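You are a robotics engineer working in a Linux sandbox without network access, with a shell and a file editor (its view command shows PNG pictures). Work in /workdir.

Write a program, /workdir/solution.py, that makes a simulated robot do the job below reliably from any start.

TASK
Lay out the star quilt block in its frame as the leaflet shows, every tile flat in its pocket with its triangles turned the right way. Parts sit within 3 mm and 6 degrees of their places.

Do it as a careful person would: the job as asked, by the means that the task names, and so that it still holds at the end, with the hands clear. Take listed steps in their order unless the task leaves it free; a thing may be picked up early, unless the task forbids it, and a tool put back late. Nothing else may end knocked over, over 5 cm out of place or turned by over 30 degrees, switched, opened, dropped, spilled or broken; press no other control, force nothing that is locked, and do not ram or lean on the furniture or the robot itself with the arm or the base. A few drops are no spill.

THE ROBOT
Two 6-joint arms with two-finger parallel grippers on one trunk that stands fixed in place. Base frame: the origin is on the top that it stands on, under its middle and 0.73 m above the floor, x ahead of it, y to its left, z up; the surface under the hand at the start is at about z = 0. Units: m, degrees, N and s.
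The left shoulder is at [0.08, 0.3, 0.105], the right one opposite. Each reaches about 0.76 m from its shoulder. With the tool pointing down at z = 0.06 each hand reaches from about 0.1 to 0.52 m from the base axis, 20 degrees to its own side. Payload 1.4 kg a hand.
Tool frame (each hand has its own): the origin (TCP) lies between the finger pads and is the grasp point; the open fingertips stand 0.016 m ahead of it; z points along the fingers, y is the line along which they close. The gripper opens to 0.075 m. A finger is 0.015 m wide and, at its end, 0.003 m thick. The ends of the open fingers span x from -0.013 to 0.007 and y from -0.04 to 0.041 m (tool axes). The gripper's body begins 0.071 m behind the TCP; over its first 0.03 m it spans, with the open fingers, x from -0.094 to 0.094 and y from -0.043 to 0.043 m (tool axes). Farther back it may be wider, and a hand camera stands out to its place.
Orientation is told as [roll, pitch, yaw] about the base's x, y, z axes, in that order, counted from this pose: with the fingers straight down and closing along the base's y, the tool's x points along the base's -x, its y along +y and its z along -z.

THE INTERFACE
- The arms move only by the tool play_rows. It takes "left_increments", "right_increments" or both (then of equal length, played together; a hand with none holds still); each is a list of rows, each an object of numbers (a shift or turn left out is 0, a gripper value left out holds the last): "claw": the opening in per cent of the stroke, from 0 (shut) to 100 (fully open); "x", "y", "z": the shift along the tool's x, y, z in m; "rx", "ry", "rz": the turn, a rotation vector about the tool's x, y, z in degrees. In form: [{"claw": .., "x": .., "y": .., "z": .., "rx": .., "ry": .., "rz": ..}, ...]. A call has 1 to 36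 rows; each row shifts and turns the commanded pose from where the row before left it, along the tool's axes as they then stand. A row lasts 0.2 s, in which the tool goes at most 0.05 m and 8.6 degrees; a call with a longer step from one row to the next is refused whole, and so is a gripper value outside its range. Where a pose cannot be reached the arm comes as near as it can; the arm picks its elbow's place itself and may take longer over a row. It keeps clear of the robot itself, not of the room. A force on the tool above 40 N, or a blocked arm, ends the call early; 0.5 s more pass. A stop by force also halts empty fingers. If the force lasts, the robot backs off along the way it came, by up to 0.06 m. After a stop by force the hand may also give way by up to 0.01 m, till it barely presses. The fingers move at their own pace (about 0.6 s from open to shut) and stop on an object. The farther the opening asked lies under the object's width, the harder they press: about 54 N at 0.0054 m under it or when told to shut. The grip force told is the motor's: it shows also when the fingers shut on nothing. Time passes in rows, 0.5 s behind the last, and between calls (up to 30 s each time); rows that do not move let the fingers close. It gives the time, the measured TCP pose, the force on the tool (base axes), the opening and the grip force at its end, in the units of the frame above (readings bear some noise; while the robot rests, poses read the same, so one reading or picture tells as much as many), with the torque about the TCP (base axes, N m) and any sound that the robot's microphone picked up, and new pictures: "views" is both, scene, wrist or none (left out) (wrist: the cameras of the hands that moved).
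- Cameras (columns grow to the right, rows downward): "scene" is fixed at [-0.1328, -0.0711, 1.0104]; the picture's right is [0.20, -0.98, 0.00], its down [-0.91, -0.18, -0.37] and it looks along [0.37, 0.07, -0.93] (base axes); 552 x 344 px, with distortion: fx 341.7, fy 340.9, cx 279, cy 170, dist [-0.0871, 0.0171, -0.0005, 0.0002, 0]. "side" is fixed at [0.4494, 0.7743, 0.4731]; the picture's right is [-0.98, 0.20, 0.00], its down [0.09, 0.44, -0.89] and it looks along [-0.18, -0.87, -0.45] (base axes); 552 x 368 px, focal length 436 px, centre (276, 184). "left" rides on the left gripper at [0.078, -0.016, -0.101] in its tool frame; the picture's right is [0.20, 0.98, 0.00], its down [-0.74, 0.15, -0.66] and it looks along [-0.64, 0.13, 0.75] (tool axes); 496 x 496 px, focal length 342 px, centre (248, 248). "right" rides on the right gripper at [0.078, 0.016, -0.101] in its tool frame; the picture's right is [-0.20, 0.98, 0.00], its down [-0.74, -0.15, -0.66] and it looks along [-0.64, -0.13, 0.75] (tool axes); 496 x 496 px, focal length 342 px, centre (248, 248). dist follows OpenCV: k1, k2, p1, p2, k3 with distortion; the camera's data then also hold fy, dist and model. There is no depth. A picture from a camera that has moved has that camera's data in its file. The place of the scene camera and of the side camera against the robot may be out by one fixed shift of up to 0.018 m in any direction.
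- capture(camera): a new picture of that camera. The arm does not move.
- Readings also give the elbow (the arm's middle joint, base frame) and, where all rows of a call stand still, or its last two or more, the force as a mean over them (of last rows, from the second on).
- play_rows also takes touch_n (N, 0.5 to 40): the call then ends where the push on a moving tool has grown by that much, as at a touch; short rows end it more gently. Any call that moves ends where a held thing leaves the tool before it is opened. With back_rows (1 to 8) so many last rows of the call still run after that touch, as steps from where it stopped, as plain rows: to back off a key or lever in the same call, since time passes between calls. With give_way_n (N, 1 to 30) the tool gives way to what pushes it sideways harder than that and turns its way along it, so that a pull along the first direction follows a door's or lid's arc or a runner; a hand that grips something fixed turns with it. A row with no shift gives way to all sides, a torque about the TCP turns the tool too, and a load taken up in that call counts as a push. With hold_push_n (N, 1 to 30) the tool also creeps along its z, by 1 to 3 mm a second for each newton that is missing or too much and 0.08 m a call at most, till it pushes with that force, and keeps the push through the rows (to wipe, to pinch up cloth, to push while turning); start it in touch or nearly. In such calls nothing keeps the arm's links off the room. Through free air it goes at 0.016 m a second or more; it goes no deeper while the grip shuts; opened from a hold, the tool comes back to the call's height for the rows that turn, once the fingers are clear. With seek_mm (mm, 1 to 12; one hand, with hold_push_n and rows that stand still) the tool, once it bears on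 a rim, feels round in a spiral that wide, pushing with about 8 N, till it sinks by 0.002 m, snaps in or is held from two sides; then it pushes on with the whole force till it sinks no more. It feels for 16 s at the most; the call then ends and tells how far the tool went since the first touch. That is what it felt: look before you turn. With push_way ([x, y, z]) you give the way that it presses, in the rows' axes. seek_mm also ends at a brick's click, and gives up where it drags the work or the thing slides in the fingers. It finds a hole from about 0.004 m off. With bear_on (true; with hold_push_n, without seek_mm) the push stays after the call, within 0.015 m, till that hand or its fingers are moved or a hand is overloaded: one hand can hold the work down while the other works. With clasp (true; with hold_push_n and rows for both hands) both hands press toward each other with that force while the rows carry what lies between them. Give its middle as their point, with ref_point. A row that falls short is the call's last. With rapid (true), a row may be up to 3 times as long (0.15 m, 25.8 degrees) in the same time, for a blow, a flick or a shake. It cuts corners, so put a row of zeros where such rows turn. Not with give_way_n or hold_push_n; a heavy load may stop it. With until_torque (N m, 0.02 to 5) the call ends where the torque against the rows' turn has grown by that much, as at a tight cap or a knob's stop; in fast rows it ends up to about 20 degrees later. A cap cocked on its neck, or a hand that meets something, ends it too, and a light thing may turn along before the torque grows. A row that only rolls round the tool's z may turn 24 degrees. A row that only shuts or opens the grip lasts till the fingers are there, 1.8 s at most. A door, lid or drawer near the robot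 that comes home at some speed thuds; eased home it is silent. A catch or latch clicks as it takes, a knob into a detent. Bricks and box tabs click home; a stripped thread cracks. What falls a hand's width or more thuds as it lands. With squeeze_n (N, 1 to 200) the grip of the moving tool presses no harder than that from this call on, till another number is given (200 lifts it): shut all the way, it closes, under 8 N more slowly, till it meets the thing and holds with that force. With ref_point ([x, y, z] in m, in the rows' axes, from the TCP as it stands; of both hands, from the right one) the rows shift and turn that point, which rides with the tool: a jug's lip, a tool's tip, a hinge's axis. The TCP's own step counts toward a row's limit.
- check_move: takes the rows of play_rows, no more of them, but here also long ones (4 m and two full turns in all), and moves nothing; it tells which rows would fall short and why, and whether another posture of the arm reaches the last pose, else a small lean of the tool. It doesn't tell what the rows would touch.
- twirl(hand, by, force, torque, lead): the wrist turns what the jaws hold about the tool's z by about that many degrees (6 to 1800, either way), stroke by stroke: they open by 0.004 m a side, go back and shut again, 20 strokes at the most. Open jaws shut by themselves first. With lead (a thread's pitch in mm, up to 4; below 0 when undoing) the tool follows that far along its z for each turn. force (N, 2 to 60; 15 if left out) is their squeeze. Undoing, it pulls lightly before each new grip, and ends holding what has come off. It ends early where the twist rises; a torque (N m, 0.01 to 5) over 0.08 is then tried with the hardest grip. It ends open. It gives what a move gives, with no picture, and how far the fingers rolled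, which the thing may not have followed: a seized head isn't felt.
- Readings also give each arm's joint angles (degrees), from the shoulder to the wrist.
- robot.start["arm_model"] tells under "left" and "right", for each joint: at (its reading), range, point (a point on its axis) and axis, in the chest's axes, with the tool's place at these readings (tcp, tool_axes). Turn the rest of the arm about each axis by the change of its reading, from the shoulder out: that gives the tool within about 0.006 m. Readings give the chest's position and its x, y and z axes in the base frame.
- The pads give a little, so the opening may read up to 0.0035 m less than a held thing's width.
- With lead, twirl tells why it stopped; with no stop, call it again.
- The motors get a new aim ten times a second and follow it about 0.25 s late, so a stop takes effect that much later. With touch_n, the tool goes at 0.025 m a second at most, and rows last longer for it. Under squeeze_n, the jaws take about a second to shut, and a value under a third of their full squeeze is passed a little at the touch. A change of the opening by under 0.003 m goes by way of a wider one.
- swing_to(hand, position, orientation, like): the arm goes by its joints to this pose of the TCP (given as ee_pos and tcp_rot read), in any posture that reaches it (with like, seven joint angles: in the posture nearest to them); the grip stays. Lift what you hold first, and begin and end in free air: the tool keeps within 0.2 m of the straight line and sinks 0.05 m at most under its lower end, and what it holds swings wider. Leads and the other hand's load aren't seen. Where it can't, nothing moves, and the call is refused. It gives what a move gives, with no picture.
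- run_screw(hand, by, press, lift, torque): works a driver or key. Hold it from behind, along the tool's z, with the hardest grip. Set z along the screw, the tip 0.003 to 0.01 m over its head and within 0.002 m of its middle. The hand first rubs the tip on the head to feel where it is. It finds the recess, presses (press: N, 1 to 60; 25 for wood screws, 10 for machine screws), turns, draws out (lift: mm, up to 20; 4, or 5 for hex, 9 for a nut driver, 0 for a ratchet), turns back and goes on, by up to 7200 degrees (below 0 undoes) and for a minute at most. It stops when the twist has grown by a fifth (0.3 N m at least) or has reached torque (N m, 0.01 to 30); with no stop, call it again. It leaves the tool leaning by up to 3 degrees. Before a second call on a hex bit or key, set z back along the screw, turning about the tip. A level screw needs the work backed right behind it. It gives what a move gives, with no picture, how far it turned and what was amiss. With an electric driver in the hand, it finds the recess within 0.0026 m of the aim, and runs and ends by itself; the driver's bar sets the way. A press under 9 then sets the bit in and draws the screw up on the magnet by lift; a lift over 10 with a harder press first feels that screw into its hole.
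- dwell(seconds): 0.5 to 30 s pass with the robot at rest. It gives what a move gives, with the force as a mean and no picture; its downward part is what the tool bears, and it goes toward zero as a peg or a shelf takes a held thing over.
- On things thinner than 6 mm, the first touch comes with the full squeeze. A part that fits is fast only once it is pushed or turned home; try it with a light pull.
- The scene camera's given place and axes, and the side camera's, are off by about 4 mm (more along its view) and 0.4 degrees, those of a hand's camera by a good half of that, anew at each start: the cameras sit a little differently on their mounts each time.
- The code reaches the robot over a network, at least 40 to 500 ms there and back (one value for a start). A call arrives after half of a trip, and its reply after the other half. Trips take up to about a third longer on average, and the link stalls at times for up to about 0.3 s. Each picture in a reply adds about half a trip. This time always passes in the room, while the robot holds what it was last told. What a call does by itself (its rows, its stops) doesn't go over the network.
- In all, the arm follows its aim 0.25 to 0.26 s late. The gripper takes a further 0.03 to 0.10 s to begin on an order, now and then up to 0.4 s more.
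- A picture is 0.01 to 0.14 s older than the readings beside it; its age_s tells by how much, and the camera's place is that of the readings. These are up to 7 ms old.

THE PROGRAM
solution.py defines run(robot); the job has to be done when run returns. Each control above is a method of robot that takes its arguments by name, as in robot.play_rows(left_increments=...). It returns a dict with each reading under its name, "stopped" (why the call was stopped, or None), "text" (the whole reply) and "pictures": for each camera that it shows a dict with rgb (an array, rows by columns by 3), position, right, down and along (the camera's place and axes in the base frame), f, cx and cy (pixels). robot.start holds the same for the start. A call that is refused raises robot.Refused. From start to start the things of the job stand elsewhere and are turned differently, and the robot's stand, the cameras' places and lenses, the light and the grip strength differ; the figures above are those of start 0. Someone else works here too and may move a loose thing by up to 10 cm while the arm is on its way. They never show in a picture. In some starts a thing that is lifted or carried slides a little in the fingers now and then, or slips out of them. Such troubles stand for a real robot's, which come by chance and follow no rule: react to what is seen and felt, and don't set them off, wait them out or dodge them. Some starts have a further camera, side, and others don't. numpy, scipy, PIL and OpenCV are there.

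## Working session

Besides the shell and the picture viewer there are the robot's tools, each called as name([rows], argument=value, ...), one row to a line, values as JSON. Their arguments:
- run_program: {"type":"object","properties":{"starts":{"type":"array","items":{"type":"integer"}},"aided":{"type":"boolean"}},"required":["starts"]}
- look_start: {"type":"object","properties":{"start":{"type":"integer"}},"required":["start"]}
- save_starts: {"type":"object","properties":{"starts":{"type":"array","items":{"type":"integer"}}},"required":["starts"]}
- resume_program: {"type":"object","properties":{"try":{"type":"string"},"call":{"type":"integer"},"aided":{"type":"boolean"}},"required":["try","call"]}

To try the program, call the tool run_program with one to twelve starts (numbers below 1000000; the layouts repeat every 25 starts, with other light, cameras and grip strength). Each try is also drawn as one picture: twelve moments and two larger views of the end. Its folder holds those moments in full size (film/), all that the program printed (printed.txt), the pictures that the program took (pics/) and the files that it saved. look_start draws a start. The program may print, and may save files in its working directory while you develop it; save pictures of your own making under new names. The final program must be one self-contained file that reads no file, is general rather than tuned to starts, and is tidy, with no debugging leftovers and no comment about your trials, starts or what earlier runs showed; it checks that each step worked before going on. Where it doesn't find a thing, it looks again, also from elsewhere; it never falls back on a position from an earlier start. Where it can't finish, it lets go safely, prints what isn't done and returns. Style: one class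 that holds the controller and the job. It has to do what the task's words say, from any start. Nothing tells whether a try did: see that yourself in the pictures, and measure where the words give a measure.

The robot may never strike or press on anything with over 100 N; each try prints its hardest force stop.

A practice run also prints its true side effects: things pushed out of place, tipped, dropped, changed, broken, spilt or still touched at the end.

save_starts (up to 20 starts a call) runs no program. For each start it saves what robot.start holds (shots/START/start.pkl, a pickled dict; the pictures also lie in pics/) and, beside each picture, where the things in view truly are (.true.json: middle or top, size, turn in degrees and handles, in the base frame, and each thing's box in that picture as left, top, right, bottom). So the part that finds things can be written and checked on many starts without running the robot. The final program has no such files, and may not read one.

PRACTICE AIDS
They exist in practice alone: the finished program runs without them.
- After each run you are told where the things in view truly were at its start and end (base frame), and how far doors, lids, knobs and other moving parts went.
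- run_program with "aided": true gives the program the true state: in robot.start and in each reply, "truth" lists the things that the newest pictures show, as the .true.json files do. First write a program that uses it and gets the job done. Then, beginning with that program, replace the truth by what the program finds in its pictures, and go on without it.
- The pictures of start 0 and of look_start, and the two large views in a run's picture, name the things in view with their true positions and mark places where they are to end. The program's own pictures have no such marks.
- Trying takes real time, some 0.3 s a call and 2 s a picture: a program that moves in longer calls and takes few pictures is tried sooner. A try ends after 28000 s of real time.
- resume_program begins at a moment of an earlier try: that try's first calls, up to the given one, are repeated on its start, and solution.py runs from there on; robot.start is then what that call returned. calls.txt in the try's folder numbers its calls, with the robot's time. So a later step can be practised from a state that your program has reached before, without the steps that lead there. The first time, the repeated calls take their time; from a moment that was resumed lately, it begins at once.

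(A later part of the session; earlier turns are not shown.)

```bash
cd /workdir; cat src/3see.py
```

```text
    # ------------------------------------------------------------------ pictures

    def view_of(self, picture, eye=None):
        """A picture with its camera model and the colour maps that the fits use."""
        if eye is None:
            axes = np.transpose([picture["right"], picture["down"], picture["along"]])
            eye = pose(Rotation.from_matrix(axes).as_matrix(), picture["position"])
        rgb = cv2.GaussianBlur(picture["rgb"].astype(np.float32), (0, 0), 0.7)
        log = np.log(rgb + 8)
        red, blue = log[..., 0] - log[..., 1], log[..., 2] - log[..., 1]
        colours = {"gold": ramp(-blue - 0.5 * np.abs(red), 0.53, 0.73) * ramp(red, -0.05, 0.05),
                   "green": ramp(np.minimum(-red, -blue), 0.16, 0.30),
                   "blue": ramp((blue - red) / 2, 0.15, 0.30)}
        free = np.zeros(rgb.shape[:2], np.float32)
        free[2:-2, 2:-2] = 1
        return Record(rgb=rgb, light=log.max(2), pale=log[..., 2], colours=colours, free=free, eye=eye,
                      focus=np.array([picture["f"], picture.get("fy", picture["f"])]),
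                      centre=np.array([picture["cx"], picture["cy"]]),
                      dist=np.array(picture.get("dist", np.zeros(5)), float))

    def project(self, view, points):
        local = (points - view.eye[:3, 3]) @ view.eye[:3, :3]
        xy = local[..., :2] / np.maximum(local[..., 2:], 1e-3)
        if view.dist.any():
            k1, k2, p1, p2, k3 = view.dist
            x, y = xy[..., 0], xy[..., 1]
            r = np.minimum(x * x + y * y, 1.5)
            xy = xy * (1 + r * (k1 + r * (k2 + r * k3)))[..., None] + np.stack(
                [2 * p1 * x * y + p2 * (r + 2 * x * x), p1 * (r + 2 * y * y) + 2 * p2 * x * y], -1)
        return xy * view.focus + view.centre

    def ground(self, view, uv, height):
        """Where the ray through a pixel meets the level plane at this height."""
        matrix = np.array([[view.focus[0], 0, view.centre[0]], [0, view.focus[1], view.centre[1]], [0, 0, 1]])
        xy = cv2.undistortPoints(np.array([[uv]], float), matrix, view.dist)[0, 0]
        ray = view.eye[:3, :3] @ np.r_[xy, 1]
        return view.eye[:3, 3] + ray * (height - view.eye[2, 3]) / min(ray[2], -0.05)

    def from_above(self, view, image, centre, size, step, height):
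        """The image as seen from straight above; rows run along x, columns along y."""
        x, y = (c + np.arange(-round(s / step), round(s / step) + 1) * step for c, s in zip(centre, size))
        points = np.stack(np.broadcast_arrays(x[:, None], y[None, :], height), -1)
        return sample(image, self.project(view, points)), x, y

    def mask_gripper(self, view, tool, opening):
        hidden = np.zeros(view.free.shape, np.uint8)
        for side in (1, -1):
            outline = (np.vstack([FINGER, FINGER_ROOT]) + [0, opening / 2, 0]) * [1, side, 1]
            cv2.fillPoly(hidden, [self.project(view, carry(tool, outline)).round().astype(np.int32)], 1)
        hidden[380:] = 1
        view.free = view.free * (1 - cv2.dilate(hidden, np.ones((7, 7), np.uint8)))

    def blot(self, view, image, T, margin):
        """Clear from an image the outline of a tile, grown by a margin."""
        corners = carry(T, CORNERS + margin * np.sign(CORNERS))
        if ((corners - view.eye[:3, 3]) @ view.eye[:3, 2]).min() > 0.02:
            cv2.fillConvexPoly(image, cv2.convexHull(self.project(view, corners).round().astype(np.int32)), 0)

    def shaded(self, view, points, boxes):
        """Which points lie behind one of these boxes (pose, half size), as the camera sees them."""
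        hit = np.zeros(len(points), bool)
        for box, half in boxes:
            back = inverse(box)
            eye = carry(back, view.eye[:3, 3])
            way = carry(back, points) - eye
            way[np.abs(way) < 1e-9] = 1e-9
            low, high = (-half - 0.001 - eye) / way, (half + 0.001 - eye) / way
            enter, leave = np.minimum(low, high).max(1), np.maximum(low, high).min(1)
            hit |= (enter < leave) & (enter < 0.985) & (leave > 0)
        return hit

    # ------------------------------------------------------------------ edge fitting

    def marks(self, points, along, outward, tint, weight=1.0, group=-1):
        """Rows of edge marks: place, direction, side, the colour step towards that side,
        weight, and a group whose colour step is taken from the picture (-1: as given)."""
        parts = [np.broadcast_to(part, (len(points), 3)) for part in (points, along, outward, tint)]
        return np.column_stack(parts + [np.broadcast_to(part, len(points)) for part in (weight, group)])

    def seek_edges(self, view, T, marks, reach):
        """For each mark: the pixel of the nearest matching edge, its normal and its weight."""
        points = carry(T, marks[:, :3])
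        uv = self.project(view, points)
        along = self.project(view, points + 1e-4 * marks[:, 3:6] @ T[:3, :3].T) - uv
        outward = self.project(view, points + 1e-4 * marks[:, 6:9] @ T[:3, :3].T) - uv
        along /= np.linalg.norm(along, axis=1, keepdims=True) + 1e-12
        normal = along[:, ::-1] * [-1, 1]
        normal *= np.where((normal * outward).sum(1) < 0, -1, 1)[:, None]
        steps = np.arange(-reach - 1, reach + 1.1, 0.5)
        line = uv[:, None] + steps[:, None] * normal[:, None]
        profile = sum(sample(view.rgb, line + shift * along[:, None]) for shift in (-1.5, 0, 1.5)) / 3
        clear = sample(view.free, line) > 0.99
        tint = marks[:, 9:12].copy()
        rise = profile[:, steps >= 1.5][:, :4].mean(1) - profile[:, steps <= -1.5][:, -4:].mean(1)
        for group in np.unique(marks[marks[:, 13] >= 0, 13]):
            members = marks[:, 13] == group
            if (members & clear.all(1)).any():
                tint[members] = np.median(rise[members & clear.all(1)], axis=0)
        tint /= np.linalg.norm(tint, axis=1, keepdims=True) + 1e-9
        value = (profile * tint[:, None]).sum(2)
        slope = (value[:, 2:] - value[:, :-2]) * (clear[:, 2:] & clear[:, :-2])
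        steps = steps[1:-1]
        rows = np.arange(len(marks))
        peak = 1 + (slope * (1 - 0.35 * (steps / (reach + 1)) ** 2))[:, 1:-1].argmax(1)
        before, top, after = (slope[rows, peak + k] for k in (-1, 0, 1))
        offset = steps[peak] + 0.25 * np.clip((after - before) / (2 * top - before - after + 1e-6), -2, 2)
        contrast = top / (profile[rows, peak + 1].mean(1) + 20)
        seen = clear[:, np.abs(np.r_[-99, steps, 99]) <= 1.5].all(1)
        weight = marks[:, 12] * ramp(contrast, 0.02, 0.08) * seen * (top >= np.maximum(before, after))
        return uv + offset[:, None] * normal, normal, weight, marks[:, 12] * seen

    def align(self, view, prior, cov, marks_at, reaches, pivot=None, first=None):
        """Fit a pose to the picture's edges. The prior has this covariance about the pivot."""
        pivot = prior[:3, 3] if pivot is None else pivot
        step = np.zeros(6) if first is None else gap(pose(at=pivot), first @ inverse(prior) @ pose(at=pivot))
        trust = total = np.linalg.inv(cov)
        support = seen = 0.0
        for reach in reaches:
            T = nudged(prior, step, pivot)
            marks = marks_at(T)
            if len(marks) < 6:
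                break
            target, normal, weight, visible = self.seek_edges(view, T, marks, reach)
            for scale in np.array([0.8, 0.5, 0.35, 0.35]) * reach:
                points = carry(nudged(prior, step, pivot), marks[:, :3])
                uv = self.project(view, points)
                miss = ((uv - target) * normal).sum(1)
                pull = np.stack([((self.project(view, points + 1e-5 * axis) - uv) * normal).sum(1) * 1e5
                                 for axis in np.eye(3)], 1)
                slope = np.hstack([pull, np.cross(points - pivot - step[:3], pull)])
                share = weight / (1 + (miss / scale) ** 2) ** 2 / max(0.5 * reach - 0.5, 0.5) ** 2
                total = slope.T @ (slope * share[:, None]) + trust
                step = step - np.linalg.solve(total, slope.T @ (share * miss) + trust @ step)
            support, seen = (weight * (np.abs(miss) < 1.3)).sum(), visible.sum()
        return Record(pose=nudged(prior, step, pivot), step=step, cov=np.linalg.inv(total),
                      support=support, share=support / max(seen, 1e-6), lacking=seen - support,
                      strain=step @ trust @ step)

    def finger_marks(self, opening):
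        marks = []
        for side in (1, -1):
            outline = (FINGER + [0, opening / 2, 0]) * [1, side, 1]
            outward = np.array([[0, 1, 0], [0, 1, 0], [0, 0, 1], [0, -1, 0.3], [0, -1, 0]]) * [1, side, 1]
            for a, b, count, out in zip(outline, outline[1:], (8, 10, 2, 4, 12), outward):
                points = np.linspace(a, b, count + 2)[1:-1]
                marks.append(self.marks(points, (b - a) / np.linalg.norm(b - a), out, (1, 1, 1)))
        return np.vstack(marks)

    def fit_mount(self, arm, picture):
        """Find where the camera sits on the hand from the fingers' outline; keep the best finding."""
        view, marks = self.view_of(picture, arm.bracket), self.finger_marks(arm.opening)
        fit = self.align(view, np.eye(4), spread(2.5, 0.2), lambda T: marks, (12, 8, 5, 3, 2, 2),
                         pivot=arm.bracket[:3, 3])
        if fit.support > arm.mount_support:
            arm.mount, arm.mount_support = inverse(fit.pose) @ arm.bracket, fit.support
            view.eye = arm.mount
            self.mask_gripper(view, np.eye(4), arm.opening)
            arm.window = view

    # ------------------------------------------------------------------ tiles

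    def face_labels(self, colour, eye, least):
        """What each face shows to cameras at these places (tile axes); thin faces count as unseen."""
        way = eye[..., None, :] - FACE_NORMALS * HALF
        facing = (way * FACE_NORMALS).sum(-1) / np.linalg.norm(way, axis=-1)
        labels = np.array([PRINT, PRINT if colour == "green" else CREAM] + [FLANK] * 5)
        return np.where(facing * 2 * HALF[2] > least, labels, OUTSIDE)

    def tile_scores(self, view, colour, turns, places, blur):
        """How well tiles at these poses match the picture, judged `blur` metres either side of each edge."""
        maps = np.dstack([view.colours[colour], view.light, view.pale, view.free])
        uv = self.project(view, np.einsum("mij,kj->mki", turns, np.vstack([CORNERS, SPOTS])) + places[:, None])
        eye = np.einsum("mji,mj->mi", turns, view.eye[:3, 3] - places)
        labels = self.face_labels(colour, eye, 0.7 * blur)
        left, right = labels[:, EDGES[:, 2], None], labels[:, EDGES[:, 3], None]
        start, way = uv[:, EDGES[:, 0]], uv[:, EDGES[:, 1]] - uv[:, EDGES[:, 0]]
        length = np.linalg.norm(way, axis=-1, keepdims=True) + 1e-6
        width = np.maximum(blur * view.focus[0] / np.linalg.norm(eye, axis=1), 1.0)
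        across = (way[..., ::-1] * [1, -1] / length * width[:, None, None])[:, :, None]
        line = start[:, :, None] + np.linspace(0.14, 0.86, 5)[:, None] * way[:, :, None]
        across = across * np.where(left > right, 1, -1)[..., None]
        inner, outer = np.maximum(left, right), np.minimum(left, right)
        a, b = sample(maps, line + across), sample(maps, line - across)
        dye, shade = a[..., 0] - b[..., 0], a[..., 1] - b[..., 1]
        own = np.where(inner == PRINT, a[..., 0], 1 - a[..., 0])
        score = np.select([outer == FLANK, inner == PRINT, inner == CREAM],
                          [own * ramp(shade, 0, 0.3), dye, own * ramp(np.abs(a[..., 2] - b[..., 2]), -0.03, 0.25)],
                          np.maximum(dye, ramp(-shade, 0, 0.3)))
        weight = length * (left != right) * np.array([0, 0.4, 0.7, 1])[inner]
        seen = a[..., 3] * b[..., 3]
        total = 5 * weight.sum((1, 2)) + 1e-6
        edges = (weight * (seen * score + (1 - seen) * 0.45)).sum((1, 2)) / total
        spots = sample(maps, uv[:, 8:])
        inside = spots[..., 0].copy()
        if colour != "green":
            inside[:, 4:] = 1 - np.maximum(inside[:, 4:], ramp(
                spots[:, :4, 1].mean(1, keepdims=True) - spots[:, 4:, 1], 0.0, 0.25))
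        inside = (spots[..., 3] * inside + (1 - spots[..., 3]) * 0.7).mean(1)
        return 0.7 * edges + 0.3 * (2 * inside - 1), (weight * seen).sum((1, 2)) / total

    def search_tile(self, view, colour, prior, cov, count=500, rounds=7):
        """An annealed random search for a tile's pose around a prior."""
        root, trust = np.linalg.cholesky(cov), np.linalg.inv(cov)
        pixel = np.linalg.norm(prior[:3, 3] - view.eye[:3, 3]) / view.focus[0]
        wide = min(np.sqrt(max(cov[0, 0], cov[1, 1])) * 0.5, 0.005)
        steps = self.random.standard_normal((3 * count, 6)) @ root.T
        steps[0] = 0
        for blur in np.geomspace(max(wide, 1.5 * pixel), max(0.0009, pixel), rounds):
            turns = spin(steps[:, 3:] * [1, 1, 0]) @ spin(steps[:, 3:] * [0, 0, 1]) @ prior[:3, :3]
            scores, seen = self.tile_scores(view, colour, turns, prior[:3, 3] + steps[:, :3], blur)
            best = np.argsort(0.004 * ((steps @ trust) * steps).sum(1) - scores)[:count // 16]
            top = best[0]
            found = Record(pose=pose(turns[top], prior[:3, 3] + steps[top, :3]), score=scores[top], seen=seen[top])
            limit = np.minimum(np.sqrt(np.diag(cov)) * 0.5, 0.45 * blur * np.array([1, 1, 1, 50, 50, 40]))
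            noise = self.random.standard_normal((count, 6)) * limit
            sight = prior[:3, 3] - view.eye[:3, 3]
            noise[:, :3] += noise[:, 2:3] * np.r_[sight[:2] / min(sight[2], -0.05), 0]
            noise[:len(best)] = 0
            steps = steps[np.resize(best, count)] + noise
        return found

    def tile_marks(self, view, colour, T, others=(), count=14):
        labels = self.face_labels(colour, carry(inverse(T), view.eye[:3, 3]), 0.0006)
        marks = [np.zeros((0, 14))]
        for index, (a, b, left, right) in enumerate(EDGES):
            inner, outer = sorted((labels[left], labels[right]), reverse=True)
            if inner == outer:
                continue
            points = np.linspace(CORNERS[a], CORNERS[b], (count // 2 if index >= 9 else count) + 2)[1:-1]
            along = (CORNERS[b] - CORNERS[a]) / np.linalg.norm(CORNERS[b] - CORNERS[a])
            outward = np.cross(along, FACE_NORMALS[left] if labels[left] == inner else -FACE_NORMALS[right])
            known = outer == FLANK or (inner, outer) == (PRINT, OUTSIDE)
            marks.append(self.marks(points, along, outward, FADE[colour] if inner == PRINT else (-1, -1, -1),
                                    0.3 if inner == FLANK else 0.7, -1 if known else index))
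        marks = np.vstack(marks)
        return marks[~self.shaded(view, carry(T, marks[:, :3]), others)]

    def fit_tile(self, view, colour, prior, cov, others=()):
        """A tile's pose in a hand camera's picture, with a score from 0 to 1."""
        found = self.search_tile(view, colour, prior, cov)
        centre = nudged(prior, np.r_[0, 0, 0, 0, 0, yaw_of(found.pose @ inverse(prior))])
        return self.refine_tile(view, colour, centre, cov, others, found.pose)

    def refine_tile(self, view, colour, prior, cov, others=(), first=None):
        fit = self.align(view, prior, cov, lambda T: self.tile_marks(view, colour, T, others),
                         (4, 3, 2, 2), first=first)
        pixel = np.linalg.norm(fit.pose[:3, 3] - view.eye[:3, 3]) / view.focus[0]
        scores, seen = self.tile_scores(view, colour, fit.pose[None, :3, :3], fit.pose[None, :3, 3],
                                        max(0.0012, 2 * pixel))
        fit.score, fit.seen = scores[0], seen[0]
        fit.good = fit.score > 0.62 and fit.share > 0.55 and fit.seen > 0.7
        return fit

    # ------------------------------------------------------------------ frame

    def bar_marks(self, view, T):
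        """The edges of the white bars that the camera can see."""
        eye = carry(inverse(T), view.eye[:3, 3])
        run = np.add.outer(np.arange(4) - 1.5, np.linspace(-0.36, 0.36, 6)).ravel() * PITCH
        marks = []
        for axis in (0, 1):
            across, along = np.eye(3)[axis], np.eye(3)[1 - axis]
            for side in (1, -1):
                for middle in (-PITCH, 0, PITCH):
                    half, height = max(BAR, key=lambda c: (side * (middle - eye[axis]) + c[0]) / (eye[2] - c[1]))
                    points = np.outer(run, along) + (middle + side * half) * across + [0, 0, height]
                    marks.append(self.marks(points, along, side * across, (-0.3, -0.5, -1)))
        return np.vstack(marks)

    def find_frame(self, view):
        """The frame's pose in a picture from the scene camera, with a score from 0 to 1."""
        step = 0.003
        image, x, y = self.from_above(view, view.pale, (0.3, 0), (0.27, 0.54), step, BAR[0][1])
        image = np.clip(image - cv2.GaussianBlur(image, (0, 0), 5), -0.25, 0.25)
        grid = np.stack(np.meshgrid(*[np.arange(-38, 39) * step] * 2, [0], indexing="ij"), -1)[:, :, 0]
        best = Record(score=-1)
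        for yaw in np.arange(-42, 45, 3) * DEG:
            local = np.abs(grid @ spin([0, 0, yaw]))[..., :2]
            off = np.minimum(local, np.abs(local - PITCH)).min(-1)
            template = np.exp(-(off / 0.005) ** 2) * (local.max(-1) < 2 * PITCH)
            scores = cv2.matchTemplate(image, template.astype(np.float32), cv2.TM_CCOEFF_NORMED)
            row, column = np.unravel_index(scores.argmax(), scores.shape)
            if scores[row, column] > best.score:
                best = Record(score=scores[row, column], pose=flat(x[row + 38], y[column + 38], 0, yaw))
        best.pose = self.align(view, best.pose, spread([3, 3, 0.01], [0.01, 0.01, 2]),
                               lambda T: self.bar_marks(view, T), (2, 2, 2)).pose
        return best
```

```bash
cd /workdir; cat src/4world.py
```

```text
    # ------------------------------------------------------------------ what is where

    def new_pocket(self, row, column):
        colour, corner = PATTERN[row][column].split()
        return Record(colour=colour, row=row, column=column, trouble=np.zeros((2, 4, len(STYLES))),
                      seat=flat((1.5 - row) * PITCH, (1.5 - column) * PITCH, SEAT, QUARTERS[corner] * np.pi / 2))

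    def new_tile(self, colour, T):
        tile = Record(colour=colour, pose=T, rough=True, pocket=None, seat=None, misses=0,
                      trouble=np.zeros((2, 4, len(STYLES))))
        self.tiles.append(tile)
        return tile

    def forget(self, tile):
        self.tiles = [other for other in self.tiles if other is not tile]

    def knows(self, tile):
        return any(other is tile for other in self.tiles)

    def frame(self):
        return flat(self.belief[-3], self.belief[-2], 0, self.belief[-1])

    def open_pockets(self, colour):
        return [pocket for pocket in self.pockets
                if pocket.colour == colour and not any(tile.pocket is pocket for tile in self.tiles)]

    def loose(self, colour=None):
        return [tile for tile in self.tiles if tile.pocket is None and colour in (None, tile.colour)]

    def lacking(self, colour):
        """How many tiles of this colour are neither placed nor known to lie somewhere."""
        held = [arm for arm in self.arms if arm.held and arm.held.colour == colour]
        return len(self.open_pockets(colour)) - len(self.loose(colour)) - len(held)

    def update_tile(self, tile, T):
        """Record a tile's measured pose, and whether that is its place in the block."""
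        if apart(tile.pose, T) > 0.015:
            tile.trouble[:] = 0
        level = flat(*T[:3, 3], yaw_of(T))
        tile.pose, tile.rough, tile.misses, tile.pocket = level if tilt_of(T) < 3.5 * DEG else T, False, 0, None
        for pocket in self.open_pockets(tile.colour):
            off = inverse(self.frame() @ pocket.seat) @ T
            turn = wrap(yaw_of(off), np.pi / 2 if tile.colour == "green" else 2 * np.pi)
            if np.abs(off[:3, 3]).max() < 0.0025 and abs(turn) < 4 * DEG and tilt_of(off) < 3.5 * DEG:
                x, y = np.clip(off[:2, 3], -0.0008, 0.0008)
                tile.pocket = pocket
                tile.seat = pocket.seat @ flat(x, y, 0, np.clip(turn, -1.5 * DEG, 1.5 * DEG))
                tile.pose = self.frame() @ tile.seat

    def boxes_near(self, T, skip=None):
        """What may hide a part of a tile at this pose."""
        return [(self.frame(), FRAME_BOX)] + [(tile.pose, HALF) for tile in self.tiles
                                              if tile is not skip and 0.02 < apart(tile.pose, T) < 0.1]

    def behind_leaflet(self, view, place):
        eye, place = carry(inverse(self.bench), np.array([view.eye[:3, 3], place]))
        before, after = (point[0] - LEAFLET_FOOT - LEAFLET_SLOPE * point[2] for point in (eye, place))
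        return after > 0 > before and abs((eye + (place - eye) * before / (before - after))[1]) < LEAFLET_HALF + 0.005

    def patches(self, view, colour):
        """Places where this colour shows and no known tile accounts for it, the largest first."""
        mask = ((view.colours[colour] > 0.5) & (view.free > 0.5)).astype(np.uint8)
        near = view.eye[2, 3] < 0.6
        if near:
            mask = cv2.morphologyEx(mask, cv2.MORPH_OPEN, np.ones((5, 5), np.uint8))
        for _ in range(12):
            for tile in self.tiles:
                if tile.colour == colour:
                    self.blot(view, mask, tile.pose, 0.008 if tile.rough else 0.005)
            count, _, stats, centres = cv2.connectedComponentsWithStats(mask, connectivity=4)
            found = []
            for index in range(1, count):
                place = self.ground(view, centres[index] + 0.5, 0.027)
                distance = np.linalg.norm(place - view.eye[:3, 3])
                area = stats[index, cv2.CC_STAT_AREA] * (distance / view.focus[0]) ** 2
                reach = min(np.hypot(*(place - arm.points[0])[:2]) for arm in self.arms)
                if (area > 2.2e-4 and reach < 0.56 and place[0] > 0.04 and (distance < 0.34 or not near)
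                        and not self.behind_leaflet(view, place)):
                    found.append((area, tuple(place)))
            if not found:
                return
            place = max(found)[1]
            yield flat(place[0], place[1], 0.019, 0)
            self.blot(view, mask, flat(place[0], place[1], 0.019, 0), 0)

    def add_rough(self, colour, T):
        """Remember a likely tile, unless the place is taken or has proved empty."""
        taken = any(apart(tile.pose, T) < 0.035 for tile in self.tiles)
        if not taken and not any(dud == colour and apart(place, T) < 0.02 for dud, place in self.duds):
            self.new_tile(colour, T)

    def survey(self, picture):
        """Add the tiles that a picture from the scene camera shows."""
        view = self.view_of(picture)
        view.eye = self.scene_fix @ view.eye
        for colour in COLOURS:
            for place in self.patches(view, colour):
                found = self.search_tile(view, colour, place, spread([9, 9, 0.1], [0.1, 0.1, 150]))
                if found.score > 0.4:
                    self.add_rough(colour, found.pose)

    def frame_marks(self, view, frame):
        """The visible edges of the bars and of the placed tiles' tops, in the frame's axes."""
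        bars = self.bar_marks(view, frame)
        near = [tile for tile in self.tiles if apart(tile.pose, frame) < 0.2]
        marks = [bars[~self.shaded(view, carry(frame, bars[:, :3]), [(tile.pose, HALF) for tile in near])]]
        for index, tile in enumerate(near):
            if tile.pocket:
                own = self.tile_marks(view, tile.colour, tile.pose, count=6)
                own = own[own[:, 2] > HALF[2] - 1e-4]
                own[:, :9] = (own[:, :9].reshape(-1, 3) @ tile.seat[:3, :3].T).reshape(-1, 9)
                own[:, :3] += tile.seat[:3, 3]
                own[own[:, 13] >= 0, 13] += len(EDGES) * index
                marks.append(own)
        marks = np.vstack(marks)
        uv = self.project(view, carry(frame, marks[:, :3]))
        return marks[(np.abs(uv - view.centre) < 2 * view.centre).all(1)]

    def match_frame(self, view, cov, pivot):
        """Fit the frame to a hand camera's picture. When unsure, try many starts and whole-pocket shifts."""
        frame = self.frame()
        marks = self.frame_marks(view, frame)

        def fit(first, reaches):
            return self.align(view, frame, cov, lambda T: marks, reaches, pivot, first)

        def merit(found):
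            return found.support - 0.7 * found.lacking - found.strain

        if max(cov[0, 0], cov[1, 1]) < 0.003 ** 2:
            return max((fit(frame, (5, 3, 2, 2)), fit(frame, (12, 7, 4, 2, 2))), key=merit)
        starts = self.random.multivariate_normal(np.zeros(6), cov, 12) * np.linspace(0, 1, 12)[:, None]
        best = max((fit(nudged(frame, step, pivot), (22, 14, 8, 4, 2, 2)) for step in starts), key=merit)
        for _ in range(2):
            best = max((fit(best.pose @ flat(x, y, 0, 0), (8, 4, 2, 2))
                        for x in (0, -PITCH, PITCH) for y in (0, -PITCH, PITCH)), key=merit)
        return best

    def locate(self, arm, view):
        """Learn the hand's true pose and the frame's from a picture. False if the frame does not show."""
        pivot = self.tool(arm)[:3, 3]
        slopes = np.zeros((6, len(self.belief)))
        slopes[:, arm.part] = -self.error_slopes(arm, arm.joints[None])[0]
        slopes[:2, -3:-1] = np.eye(2)
        slopes[:, -1] = *np.cross([0, 0, 1], pivot - self.frame()[:3, 3]), 0, 0, 1
        pushed = np.diag(np.r_[np.zeros(len(self.belief) - 3), FRAME_DOUBT ** 2])
        for doubt in (self.doubt, self.doubt + pushed):
            cov = slopes @ doubt @ slopes.T + spread(0.3, 0.05)
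            fit = self.match_frame(view, cov, pivot)
            if fit.support + fit.lacking < 30:
                return False
            if fit.share > 0.6 and fit.strain < 40:
                gain = doubt @ slopes.T @ np.linalg.inv(cov)
                self.belief = self.belief + gain @ fit.step
                self.doubt = doubt - gain @ (cov - fit.cov) @ gain.T
                view.eye = self.tool(arm) @ arm.mount
                for tile in self.tiles:
                    if tile.pocket:
                        tile.pose = self.frame() @ tile.seat
                return True
        return False

    def in_sight(self, view, tile):
        points = carry(tile.pose, np.vstack([CORNERS[:4], SPOTS]))
        hidden = self.shaded(view, points, self.boxes_near(tile.pose, tile))
        near = np.linalg.norm(tile.pose[:3, 3] - view.eye[:3, 3]) < 0.3
        return near and not hidden.any() and (sample(view.free, self.project(view, points)) > 0.99).all()

    def recheck(self, view, tile):
        """Measure a known tile again; forget it if it is no longer there."""
        boxes = self.boxes_near(tile.pose, tile)
        fit = None if tile.rough else self.refine_tile(view, tile.colour, tile.pose, spread(2, 4), boxes)
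        if fit is None or fit.share < 0.8 or not fit.good:
            wide = self.fit_tile(view, tile.colour, tile.pose, spread([10, 10, 6], [7, 7, 150]), boxes)
            fit = wide if fit is None or wide.good > fit.good or wide.score > fit.score + 0.03 else fit
        if fit.good:
            self.update_tile(tile, fit.pose)
        elif fit.score < 0.3 or tile.misses >= 2:
            self.forget(tile)
        else:
            tile.misses += 1
        return fit.good

    def refresh(self, view):
        """Bring the list of tiles up to date with a hand camera's picture; gives those that were measured."""
        measured = [tile for tile in self.tiles if self.in_sight(view, tile) and self.recheck(view, tile)]
        for colour in COLOURS:
            for place in self.patches(view, colour):
                fit = self.fit_tile(view, colour, raised(place, 0.003), spread([12, 12, 9], [8, 8, 150]),
                                    self.boxes_near(place))
                if fit.good:
                    same = [tile for tile in self.loose(colour) if apart(tile.pose, fit.pose) < 0.03]
                    measured.append(same[0] if same else self.new_tile(colour, fit.pose))
                    self.update_tile(measured[-1], fit.pose)
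                elif self.lacking(colour) > 0 and fit.score > 0.3:
                    self.add_rough(colour, place)
        for tile in measured:
            for other in self.loose():
                if (np.linalg.norm(gap(tile.pose, other.pose)[:3] * [1, 1, 2.5]) < 0.035
                        and not any(other is seen for seen in measured)):
                    self.forget(other)
        return measured

    def fit_held(self, arm, view):
        """Measure how the tile sits between the fingers."""
        held, tool = arm.held, self.tool(arm)
        axes = np.kron(np.eye(2), tool[:3, :3])
        for cov in (spread([2, 0.7, 2], [1.5, 3, 1.5]), spread([8, 1, 6], [7, 15, 10])):
            fit = self.fit_tile(view, held.colour, tool @ held.grip, axes @ cov @ axes.T)
            held.sure = fit.score > 0.6 and fit.share > 0.6 and fit.seen > 0.4
            if held.sure:
                held.grip = inverse(tool) @ fit.pose
                break
        self.blot(view, view.free, tool @ held.grip, 0.0015)

    def look(self, arm):
        """Take a picture with a hand's camera and learn all that it shows."""
        picture = self.robot.capture(camera=arm.hand)["pictures"][arm.hand]
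        if arm.looks < 6 and arm.opening > STROKE - 0.003:
            self.fit_mount(arm, picture)
        tool = self.tool(arm)
        view = self.view_of(picture, tool @ arm.mount)
        self.mask_gripper(view, tool, arm.opening)
        if arm.held:
            self.fit_held(arm, view)
        view.located = self.locate(arm, view)
        arm.looks += view.located
        view.measured = self.refresh(view) if arm.looks else []
        return view
```

```bash
cd /workdir; cat src/5plan.py src/6job.py
```

```text
    # ------------------------------------------------------------------ planning

    def new_grasps(self):
        """Tool poses in a tile's axes, by quarter turn and style."""
        return np.array([[flat(0, 0, 0.006 * abs(np.sin(lean * DEG)) - 0.0005, (90 * quarter + skew) * DEG)
                          @ pose(DOWN) @ pose(spin([0, lean * DEG, 0]), (-aside, 0, 0)) @ pose(at=(0, 0, -FINGERTIP))
                          for lean, aside, skew, _ in STYLES] for quarter in range(4)])

    def grasps_at(self, T):
        """All grasps of a tile at this pose. The cramped styles take no account of its tilt."""
        return np.where(CRAMPED[:, None, None], flat(*T[:3, 3], yaw_of(T)), T) @ self.grasps

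    def aloft(self, tools):
        return raised(tools, CARRY - tools[..., 2, 3] - FINGERTIP * tools[..., 2, 2])

    def hull(self, opening):
        half = np.vstack([FINGER_HULL + [0, opening / 2, 0], BODY_HULL])
        return np.vstack([half, half * [1, -1, 1]])

    def room_around(self, arm, tools):
        """The hand's distance from the leaflet, the walls and the mast at each of these poses."""
        bearing = self.polar(arm, tools)[:, 1, None] + np.array([-25, 0, 25]) * DEG
        motor = carry(tools, WRIST[None] + [0, 0, -0.135]) + 0.095 * np.stack(
            [np.cos(bearing), np.sin(bearing), 0 * bearing], -1)
        points = np.concatenate([carry(tools, self.hull(STROKE)), motor], 1)
        room = np.linalg.norm(points[..., :2] - MAST, axis=-1) - 0.025
        if self.bench is not None:
            x, y, z = np.moveaxis(carry(inverse(self.bench), points), -1, 0)
            front = (LEAFLET_FOOT + LEAFLET_SLOPE * z - x) / np.hypot(1, LEAFLET_SLOPE)
            leaflet = np.max([front, np.abs(y) - LEAFLET_HALF, z - LEAFLET_TOP], 0)
            room = np.min([room, leaflet, BACK_WALL - x, y - SIDE_WALL], 0)
        return room.min(1)

    def finger_room(self, tools, opening, skip=None):
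        """The hand's distance from the table, the board, the frame and the other tiles."""
        points = carry(tools, self.hull(opening))
        boxes = [(self.bench, BOARD_BOX), (self.frame(), FRAME_BOX)]
        boxes += [(tile.pose, HALF + 0.002 * tile.rough) for tile in self.tiles
                  if tile is not skip and apart(tools, tile.pose).min() < 0.16]
        return np.min([points[..., 2]] + [above_box(carry(inverse(T), points), half) for T, half in boxes], 0).min(1)

    def reach_costs(self, arm, tools):
        """How awkward it is for an arm to take these poses and to lift from them."""
        costs = np.full(len(tools), NEVER)
        polar = self.polar(arm, tools)
        likely = (polar[:, 0] < 0.58) & (np.abs(polar[:, 3]) < 130 * DEG)
        if likely.any():
            both = np.concatenate([tools[likely], self.aloft(tools[likely])])
            joints = self.solve(arm, both)[1].reshape(2, -1).min(0)
            room = self.room_around(arm, both).reshape(2, -1).min(0)
            costs[likely] = (1.5 * ramp(-joints, -10 * DEG, -2 * DEG) + ramp(-room, -0.03, -0.01)
                             + 2 * ramp(-polar[likely, 0], -0.2, -0.12) + NEVER * ((joints < 2 * DEG) | (room < 0.006)))
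        return costs

    def crowding(self, tools, skip=None):
        """The cost of what stands near the fingers at these poses."""
        tight, wide = (self.finger_room(tools, opening, skip) for opening in (0.049, 0.057))
        return ramp(-wide, -0.002, 0.002) + 12 * ramp(-tight, -0.0005, 0.004) + NEVER * (tight < -0.008)

    def grasp_costs(self, places, skips):
        """Costs by arm, place, quarter turn and style of holding a tile at these poses."""
        tools = np.array([self.grasps_at(T).reshape(-1, 4, 4) for T in places])
        crowding = np.array([self.crowding(some, skip) for some, skip in zip(tools, skips)])
        costs = np.array([self.reach_costs(arm, tools.reshape(-1, 4, 4)) for arm in self.arms]) + crowding.ravel()
        return costs.reshape(2, len(places), 4, len(STYLES)) + np.array(STYLES)[:, 3]

    def blockers(self, T, skip=None, room=0.046):
        return [tile for tile in self.loose() if tile is not skip and apart(tile.pose, T) < room]

    def spots(self):
        """Free, flat places where a tile can be put down to be gripped anew."""
        spots = [flat(x, side * y, BOARD_BOX[2] + HALF[2], 0)
                 for x in (-0.08, -0.04, 0, 0.04, 0.08) for y in (0.165, 0.205, 0.245, 0.285) for side in (1, -1)]
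        spots += [flat(-0.17, y, HALF[2], 0) for y in np.arange(-0.28, 0.29, 0.04)]
        spots = [self.bench @ spot for spot in spots]
        return [spot for spot in spots if not self.blockers(spot, room=0.066)
                and above_box(carry(inverse(self.frame()), spot[:3, 3]), FRAME_BOX) > 0.04]

    def legs(self, first, second, turns):
        """The cheapest single carry between two sets of places, for each of these quarter turns on the way:
        its cost and its (arm, quarter, style), by first place, second place and turn."""
        both = np.stack([first[:, :, None] + np.roll(second, -turn, 2)[:, None] for turn in turns], 3)
        both = np.moveaxis(both, 0, 3)
        flat_costs = both.reshape(both.shape[:3] + (-1,))
        return flat_costs.min(3), np.stack(np.unravel_index(flat_costs.argmin(3), both.shape[3:]), -1)

    def pick_costs(self, tiles):
        costs = self.grasp_costs([tile.pose for tile in tiles], tiles)
        costs += np.stack([tile.trouble + 0.3 * tile.rough + tile.misses for tile in tiles], 1)
        return costs + 0.2 * np.array([arm.parked for arm in self.arms])[:, None, None, None]

    def new_move(self, tile, choice, place, turn, pocket=None):
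        arm, quarter, style = choice
        return Record(tile=tile, arm=self.arms[arm], choice=tuple(choice), grasp=(quarter, style), pocket=pocket,
                      place=place @ flat(0, 0, 0, turn * np.pi / 2))

    def clear_away(self, tile):
        """A move that takes a tile to any free spot."""
        spots = self.spots()
        cost, choice = self.legs(self.pick_costs([tile]), self.grasp_costs(spots, [None] * len(spots)), range(4))
        _, spot, turn = np.unravel_index(cost.argmin(), cost.shape)
        return self.new_move(tile, choice[0, spot, turn], spots[spot], turn) if cost.min() < NEVER else None

    def choose(self, colour):
        """The next carry: share the tiles out among the pockets, and begin with the easiest."""
        tiles, pockets = self.loose(colour), self.open_pockets(colour)
        seats = [self.frame() @ pocket.seat for pocket in pockets]
        for seat in seats:
            for tile in self.blockers(seat):
                if tile.colour != colour and tile.trouble.min() < NEVER:
                    return self.clear_away(tile)
        if not tiles:
            return None
        picking = self.pick_costs(tiles)
        placing = self.grasp_costs(seats, [next(iter(self.blockers(seat)), None) for seat in seats])
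        placing += np.stack([pocket.trouble for pocket in pockets], 1) + NEVER * CRAMPED
        turns = range(4) if colour == "green" else [0]
        direct, direct_choice = self.legs(picking, placing, turns)
        direct += NEVER * np.array([[bool(self.blockers(seat, tile)) for seat in seats] for tile in tiles])[..., None]
        costs, spots = direct.min(2), self.spots()
        pairs = linear_sum_assignment(costs)
        if costs[pairs].max() > REGRIP and spots:
            resting = self.grasp_costs(spots, [None] * len(spots))
            out, out_choice = self.legs(picking, resting, range(4))
            onward = np.stack([self.legs(np.roll(resting, -turn, 2), placing, turns)[0].min(2) for turn in range(4)], 1)
            detours = out[..., None] + onward + REGRIP
            costs = np.minimum(costs, detours.min((1, 2)))
            pairs = linear_sum_assignment(costs)
        urgent = np.array([apart(tiles[index].pose, self.frame()) < 0.13 for index in pairs[0]])
        tile, pocket = np.transpose(pairs)[np.argmin(costs[pairs] - 20 * urgent)]
        if costs[tile, pocket] >= NEVER:
            return None
        if costs[tile, pocket] == direct[tile, pocket].min():
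            turn = direct[tile, pocket].argmin()
            return self.new_move(tiles[tile], direct_choice[tile, pocket, turn], pockets[pocket].seat, turn,
                                 pockets[pocket])
        spot, turn = np.unravel_index(detours[tile, :, :, pocket].argmin(), detours.shape[1:3])
        return self.new_move(tiles[tile], out_choice[tile, spot, turn], spots[spot], turn)

    def vantages(self, arm, points, rolls):
        """Poses from which the hand's camera sees these points, the best first."""
        bearing = np.arctan2(*(points.mean(0) - arm.points[0])[1::-1])
        tools = np.array([self.from_polar(arm, [radius, bearing + aside * DEG, height, roll * DEG, 0, 0])
                          for radius in np.arange(0.22, 0.49, 0.04) for aside in range(-24, 25, 8)
                          for height in (0.085, 0.115) for roll in rolls])
        local = np.array([carry(inverse(T), points) for T in tools])
        near = ramp(-np.linalg.norm(local - arm.mount[:3, 3], axis=-1), -0.4, -0.25)
        seen = (sample(arm.window.free, self.project(arm.window, local)) * near).mean(1)
        seen *= (self.solve(arm, tools)[1] > 6 * DEG) & (self.room_around(arm, tools) > 0.03)
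        return [tools[index] for index in np.argsort(-seen)[:4] if seen[index] > 0.1]

    # ------------------------------------------------------------------ the job

    def scene(self):
        return self.robot.capture(camera="scene")["pictures"]["scene"]

    def look_at(self, arm, points, rolls):
        """Look at some points with a hand's camera; None if the arm finds no pose for it."""
        for tool in self.vantages(arm, points, rolls):
            if self.travel(arm, tool, opening=STROKE):
                return self.look(arm)
        return None

    def stretch(self, arm):
        """Hold the arm out ahead, which uncovers what it hides when parked."""
        self.rise(arm)
        path = self.route(arm, self.from_polar(arm, [0.34, -SIDE[arm.hand] * 10 * DEG, 0.12, 0, 0, 0]))
        return path is not None and self.play(arm, path)

    def take_bearings(self):
        """Find the frame, learn both arms' errors against it, and find the tiles."""
        pictures = [self.robot.start["pictures"]["scene"]]
        found = [self.find_frame(self.view_of(pictures[0]))]
        self.bench = found[0].pose if found[0].score > 0.3 else None
        for shift_arm in (self.park, self.stretch, self.park):
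            for arm in self.arms:
                shift_arm(arm)
            pictures.append(self.scene())
            found.append(self.find_frame(self.view_of(pictures[-1])))
            best = max(found, key=lambda frame: frame.score)
            if best.score > 0.35:
                break
        self.bench = best.pose
        self.belief[-3:] = *best.pose[:2, 3], yaw_of(best.pose)
        for arm in sorted(self.arms, key=lambda arm: np.hypot(*(best.pose[:3, 3] - arm.points[0])[:2])):
            for rolls in ((-20, 0, 20), (60, 90), (-60, -90), (-40, 40), (0,)):
                if arm.looks < 3:
                    self.look_at(arm, carry(self.frame(), np.array([p.seat[:3, 3] for p in self.pockets])), rolls)
        self.bench = self.frame()
        self.scene_fix = pose(at=self.bench[:3, 3] - best.pose[:3, 3])
        for picture in pictures[::-1]:
            self.survey(picture)
        return any(arm.looks for arm in self.arms)

    def searches(self, colour):
        """Ever wider ways of looking for a tile that is not known; pauses after each."""
        for shift_arm in (self.park, self.stretch):
            for arm in self.arms:
                shift_arm(arm)
            self.survey(self.scene())
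            yield
        self.duds = []
        for x in (0, -0.14, 0.12):
            for y in np.arange(-0.45, 0.46, 0.15):
                points = carry(self.bench, SQUARE * [0.05, 0.06, 0] + [x, y, 0.025])
                arm = min(self.arms, key=lambda arm: np.hypot(*(points.mean(0) - arm.points[0])[:2]))
                self.look_at(arm, points, (-60, 0, 60))
                yield

    def has_tile(self, arm):
        """Whether the fingers still stand as far apart as a tile is wide."""
        if arm.held and arm.opening < 0.037:
            arm.held = None
        return arm.held is not None

    def approach(self, move):
        """Bring the open fingers round a tile, by sight. False if the plan no longer holds."""
        arm, tile = move.arm, move.tile
        planned, goal = tile.pose, self.grasps_at(tile.pose)[move.grasp]
        if not self.travel(arm, self.aloft(goal), then=[goal], opening=STROKE):
            tile.trouble[move.choice] += NEVER
            return False
        crowding = self.crowding(goal[None], tile)[0]
        for stage in range(5):
            if not any(tile is seen for seen in self.look(arm).measured):
                if not self.knows(tile):
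                    self.duds.append((tile.colour, planned))
                tile.trouble[move.choice[:2]] += 3
                return False
            if tile.colour == "green":
                tile.pose = tile.pose @ flat(0, 0, 0, np.round(yaw_of(inverse(tile.pose) @ planned) / np.pi * 2)
                                             * np.pi / 2)
            change, goal = gap(planned, tile.pose), self.grasps_at(tile.pose)[move.grasp]
            if (tile.pocket or np.hypot(*change[:2]) > 0.015 or np.abs(change[3:]).max() > 10 * DEG
                    or self.crowding(goal[None], tile)[0] > crowding + 2):
                tile.trouble[move.choice] += 0.1
                return False
            way = np.array([0, 0, 1]) if CRAMPED[move.grasp[1]] else tile.pose[:3, 2]
            over = nudged(goal, np.r_[0.019 * way, 0, 0, 0])
            if stage and self.misfit(arm, over, 0.002, 0.004, 2 * DEG)[1] < 1:
                if self.settle(arm, goal, level=0.0018, height=0.0012, turn=2 * DEG):
                    return True
                break
            widths = np.array([0.06, 0.056, 0.052, 0.049]) + (0.008 if STYLES[move.grasp[1]][2] else 0)
            opening = next((w for w in widths if self.finger_room(goal[None], w, tile)[0] > 0.0015), widths[-1])
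            self.settle(arm, over, level=0.0012, height=0.003, opening=opening if stage == 0 else None)
        tile.trouble[move.choice] += 4
        return False

    def pick(self, move):
        arm, tile = move.arm, move.tile
        if self.approach(move):
            grip = inverse(self.grasps_at(tile.pose)[move.grasp]) @ tile.pose
            self.set_grip(arm, 0.03)
            if 0.037 < arm.opening < 0.056:
                arm.held = Record(colour=tile.colour, grip=grip, sure=False)
                self.forget(tile)
                self.shift(arm, [0, 0, 0.012, 0, 0, 0], pace=0.006)
            else:
                tile.trouble[move.choice] += 4
                tile.rough = True
                self.set_grip(arm, 0.052)
        self.rise(arm)
        return self.has_tile(arm)

    def let_go(self, arm):
        """Open the fingers a little, draw them out upwards, and see where the tile lies."""
        tile = self.new_tile(arm.held.colour, self.tool(arm) @ arm.held.grip)
        tile.rough, arm.held = False, None
        self.set_grip(arm, max(arm.opening + 0.004, 0.0495))
        self.shift(arm, [0, 0, 0.016, 0, 0, 0], pace=0.005)
        self.rise(arm)
        self.doubt[-3:, -3:] += np.diag([0.0005, 0.0005, 0.2 * DEG]) ** 2
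        self.look(arm)
        return tile

    def insert(self, move):
        """Carry the held tile to its pocket, line it up by sight and set it in."""
        arm = move.arm

        def goal(height):
            return raised(self.frame() @ move.place, height) @ inverse(arm.held.grip)

        def watch():
            view = self.look(arm) if self.has_tile(arm) else None
            return view is not None and view.located and arm.held.sure and square()

        def square():
            closing = np.abs(arm.held.grip[1, :2]).max()
            return closing > np.cos(6 * DEG) and not self.blockers(self.frame() @ move.place)

        if not self.travel(arm, self.aloft(goal(0)), then=[goal(0)]) or not watch():
            return False
        for attempt in range(4):
            if not self.has_tile(arm) or self.crowding(goal(0)[None])[0] > 8:
                return False
            if attempt == 0:
                self.settle(arm, goal(0.027), level=0.0015, height=0.004)
            for _ in range(5):
                if not self.has_tile(arm):
                    return False
                self.settle(arm, goal(0.0105), level=0.0006, height=0.0015, turn=0.8 * DEG)
                if not watch():
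                    return False
                if self.misfit(arm, goal(0.0105), 0.0009, 0.0025, 1.2 * DEG)[1] < 1:
                    break
            self.lower(arm, goal(0))
            if not watch():
                return False
            off = inverse(self.frame() @ move.place) @ self.tool(arm) @ arm.held.grip
            if carry(off, CORNERS[4:])[:, 2].max() < CORNERS[4, 2] + 0.0035:
                return self.let_go(arm).pocket is not None
            self.shift(arm, [0, 0, 0.006 + max(0, gap(arm.aim, arm.read)[2]), 0, 0, 0])
        return False

    def lower(self, arm, goal):
        """Sink to a pose at which the held tile rests on something, and press lightly."""
        for _ in range(3):
            step = gap(self.tool(arm), goal)
            if step[2] > -0.0006 or gap(arm.aim, arm.read)[2] > 0.007:
                break
            if not self.shift(arm, [0.5 * step[0], 0.5 * step[1], step[2] - 0.001, 0, 0, 0], pace=0.003):
                break

    def set_aside(self, move):
        """Put the held tile down on a free spot, on the planned one if that can be done."""
        arm, grasp = move.arm, self.grasps[move.grasp]
        self.rise(arm)
        places = [spot @ flat(0, 0, 0, turn * np.pi / 2) for spot in self.spots() for turn in range(4)]
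        places = np.array(places + [move.place] * (move.pocket is None))
        tools = places @ grasp
        costs = self.reach_costs(arm, tools) + self.crowding(tools) + 3 * apart(places, self.tool(arm))
        costs[-1] -= 10 * (move.pocket is None)
        for index in np.argsort(costs)[:12]:
            if costs[index] < NEVER / 2 and self.travel(arm, self.aloft(tools[index]), then=[tools[index]]):
                if self.has_tile(arm):
                    self.look(arm)
                if not self.has_tile(arm):
                    return
                if not self.blockers(places[index], room=0.058):
                    bottom = carry(tools[index] @ arm.held.grip, HALF * np.sign(CORNERS))[:, 2].min()
                    goal = raised(tools[index], max(places[index][2, 3] - HALF[2] - bottom, -0.004))
                    self.settle(arm, raised(goal, 0.008), level=0.003, height=0.003, turn=2 * DEG)
                    self.lower(arm, goal)
                    break
            if not self.has_tile(arm):
                return
        if self.has_tile(arm):
            self.let_go(arm)

    def carry_out(self, move):
        arm = move.arm
        if not self.pick(move):
            return
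        if move.pocket and not self.insert(move):
            move.pocket.trouble[move.choice[0]] += 0.5
        if self.has_tile(arm):
            self.set_aside(move)

    def inspect(self):
        """Look over the finished block once more. False if a tile has left its place."""
        unchecked = [tile for tile in self.tiles if tile.pocket]
        for attempt in range(6):
            if unchecked:
                points = np.array([tile.pose[:3, 3] for tile in unchecked[:4]])
                arm = min(self.arms, key=lambda arm: np.hypot(*(points.mean(0) - arm.points[0])[:2]))
                view = self.look_at(arm, points, (-90, -45, 0, 45, 90))
                measured = view.measured if view else []
                unchecked = [tile for tile in unchecked[1:] + unchecked[:1] if not any(tile is seen for seen in measured)]
        return not any(self.open_pockets(colour) for colour in COLOURS)

    def lay_out(self):
        """Fill the pockets colour by colour, in the leaflet's order."""
        left_out, search = set(), None
        for _ in range(400):
            colour = next((c for c in COLOURS if self.open_pockets(c) and c not in left_out), None)
            if colour is None:
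                if left_out or self.inspect():
                    return
                continue
            move = self.choose(colour)
            if move:
                placed = len(self.open_pockets(colour))
                self.carry_out(move)
                search = None if len(self.open_pockets(colour)) < placed else search
                continue
            search = search or self.searches(colour)
            if next(search, "nowhere") == "nowhere":
                left_out.add(colour)
                search = None

    def run(self):
        try:
            if self.take_bearings():
                self.lay_out()
        except self.robot.Refused as refusal:
            print("The robot refused a call:", refusal)
        for arm in self.arms:
            if self.has_tile(arm):
                self.lower(arm, raised(self.tool(arm), SEAT - CARRY))
                self.let_go(arm)
            self.park(arm)
        missing = [pocket for colour in COLOURS for pocket in self.open_pockets(colour)]
        for pocket in missing:
            print(f"Not done: the {pocket.colour} tile in row {pocket.row + 1}, column {pocket.column + 1}.")
        if not missing:
            print("The star block is laid out.")


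def run(robot):
    QuiltBlock(robot).run()
```

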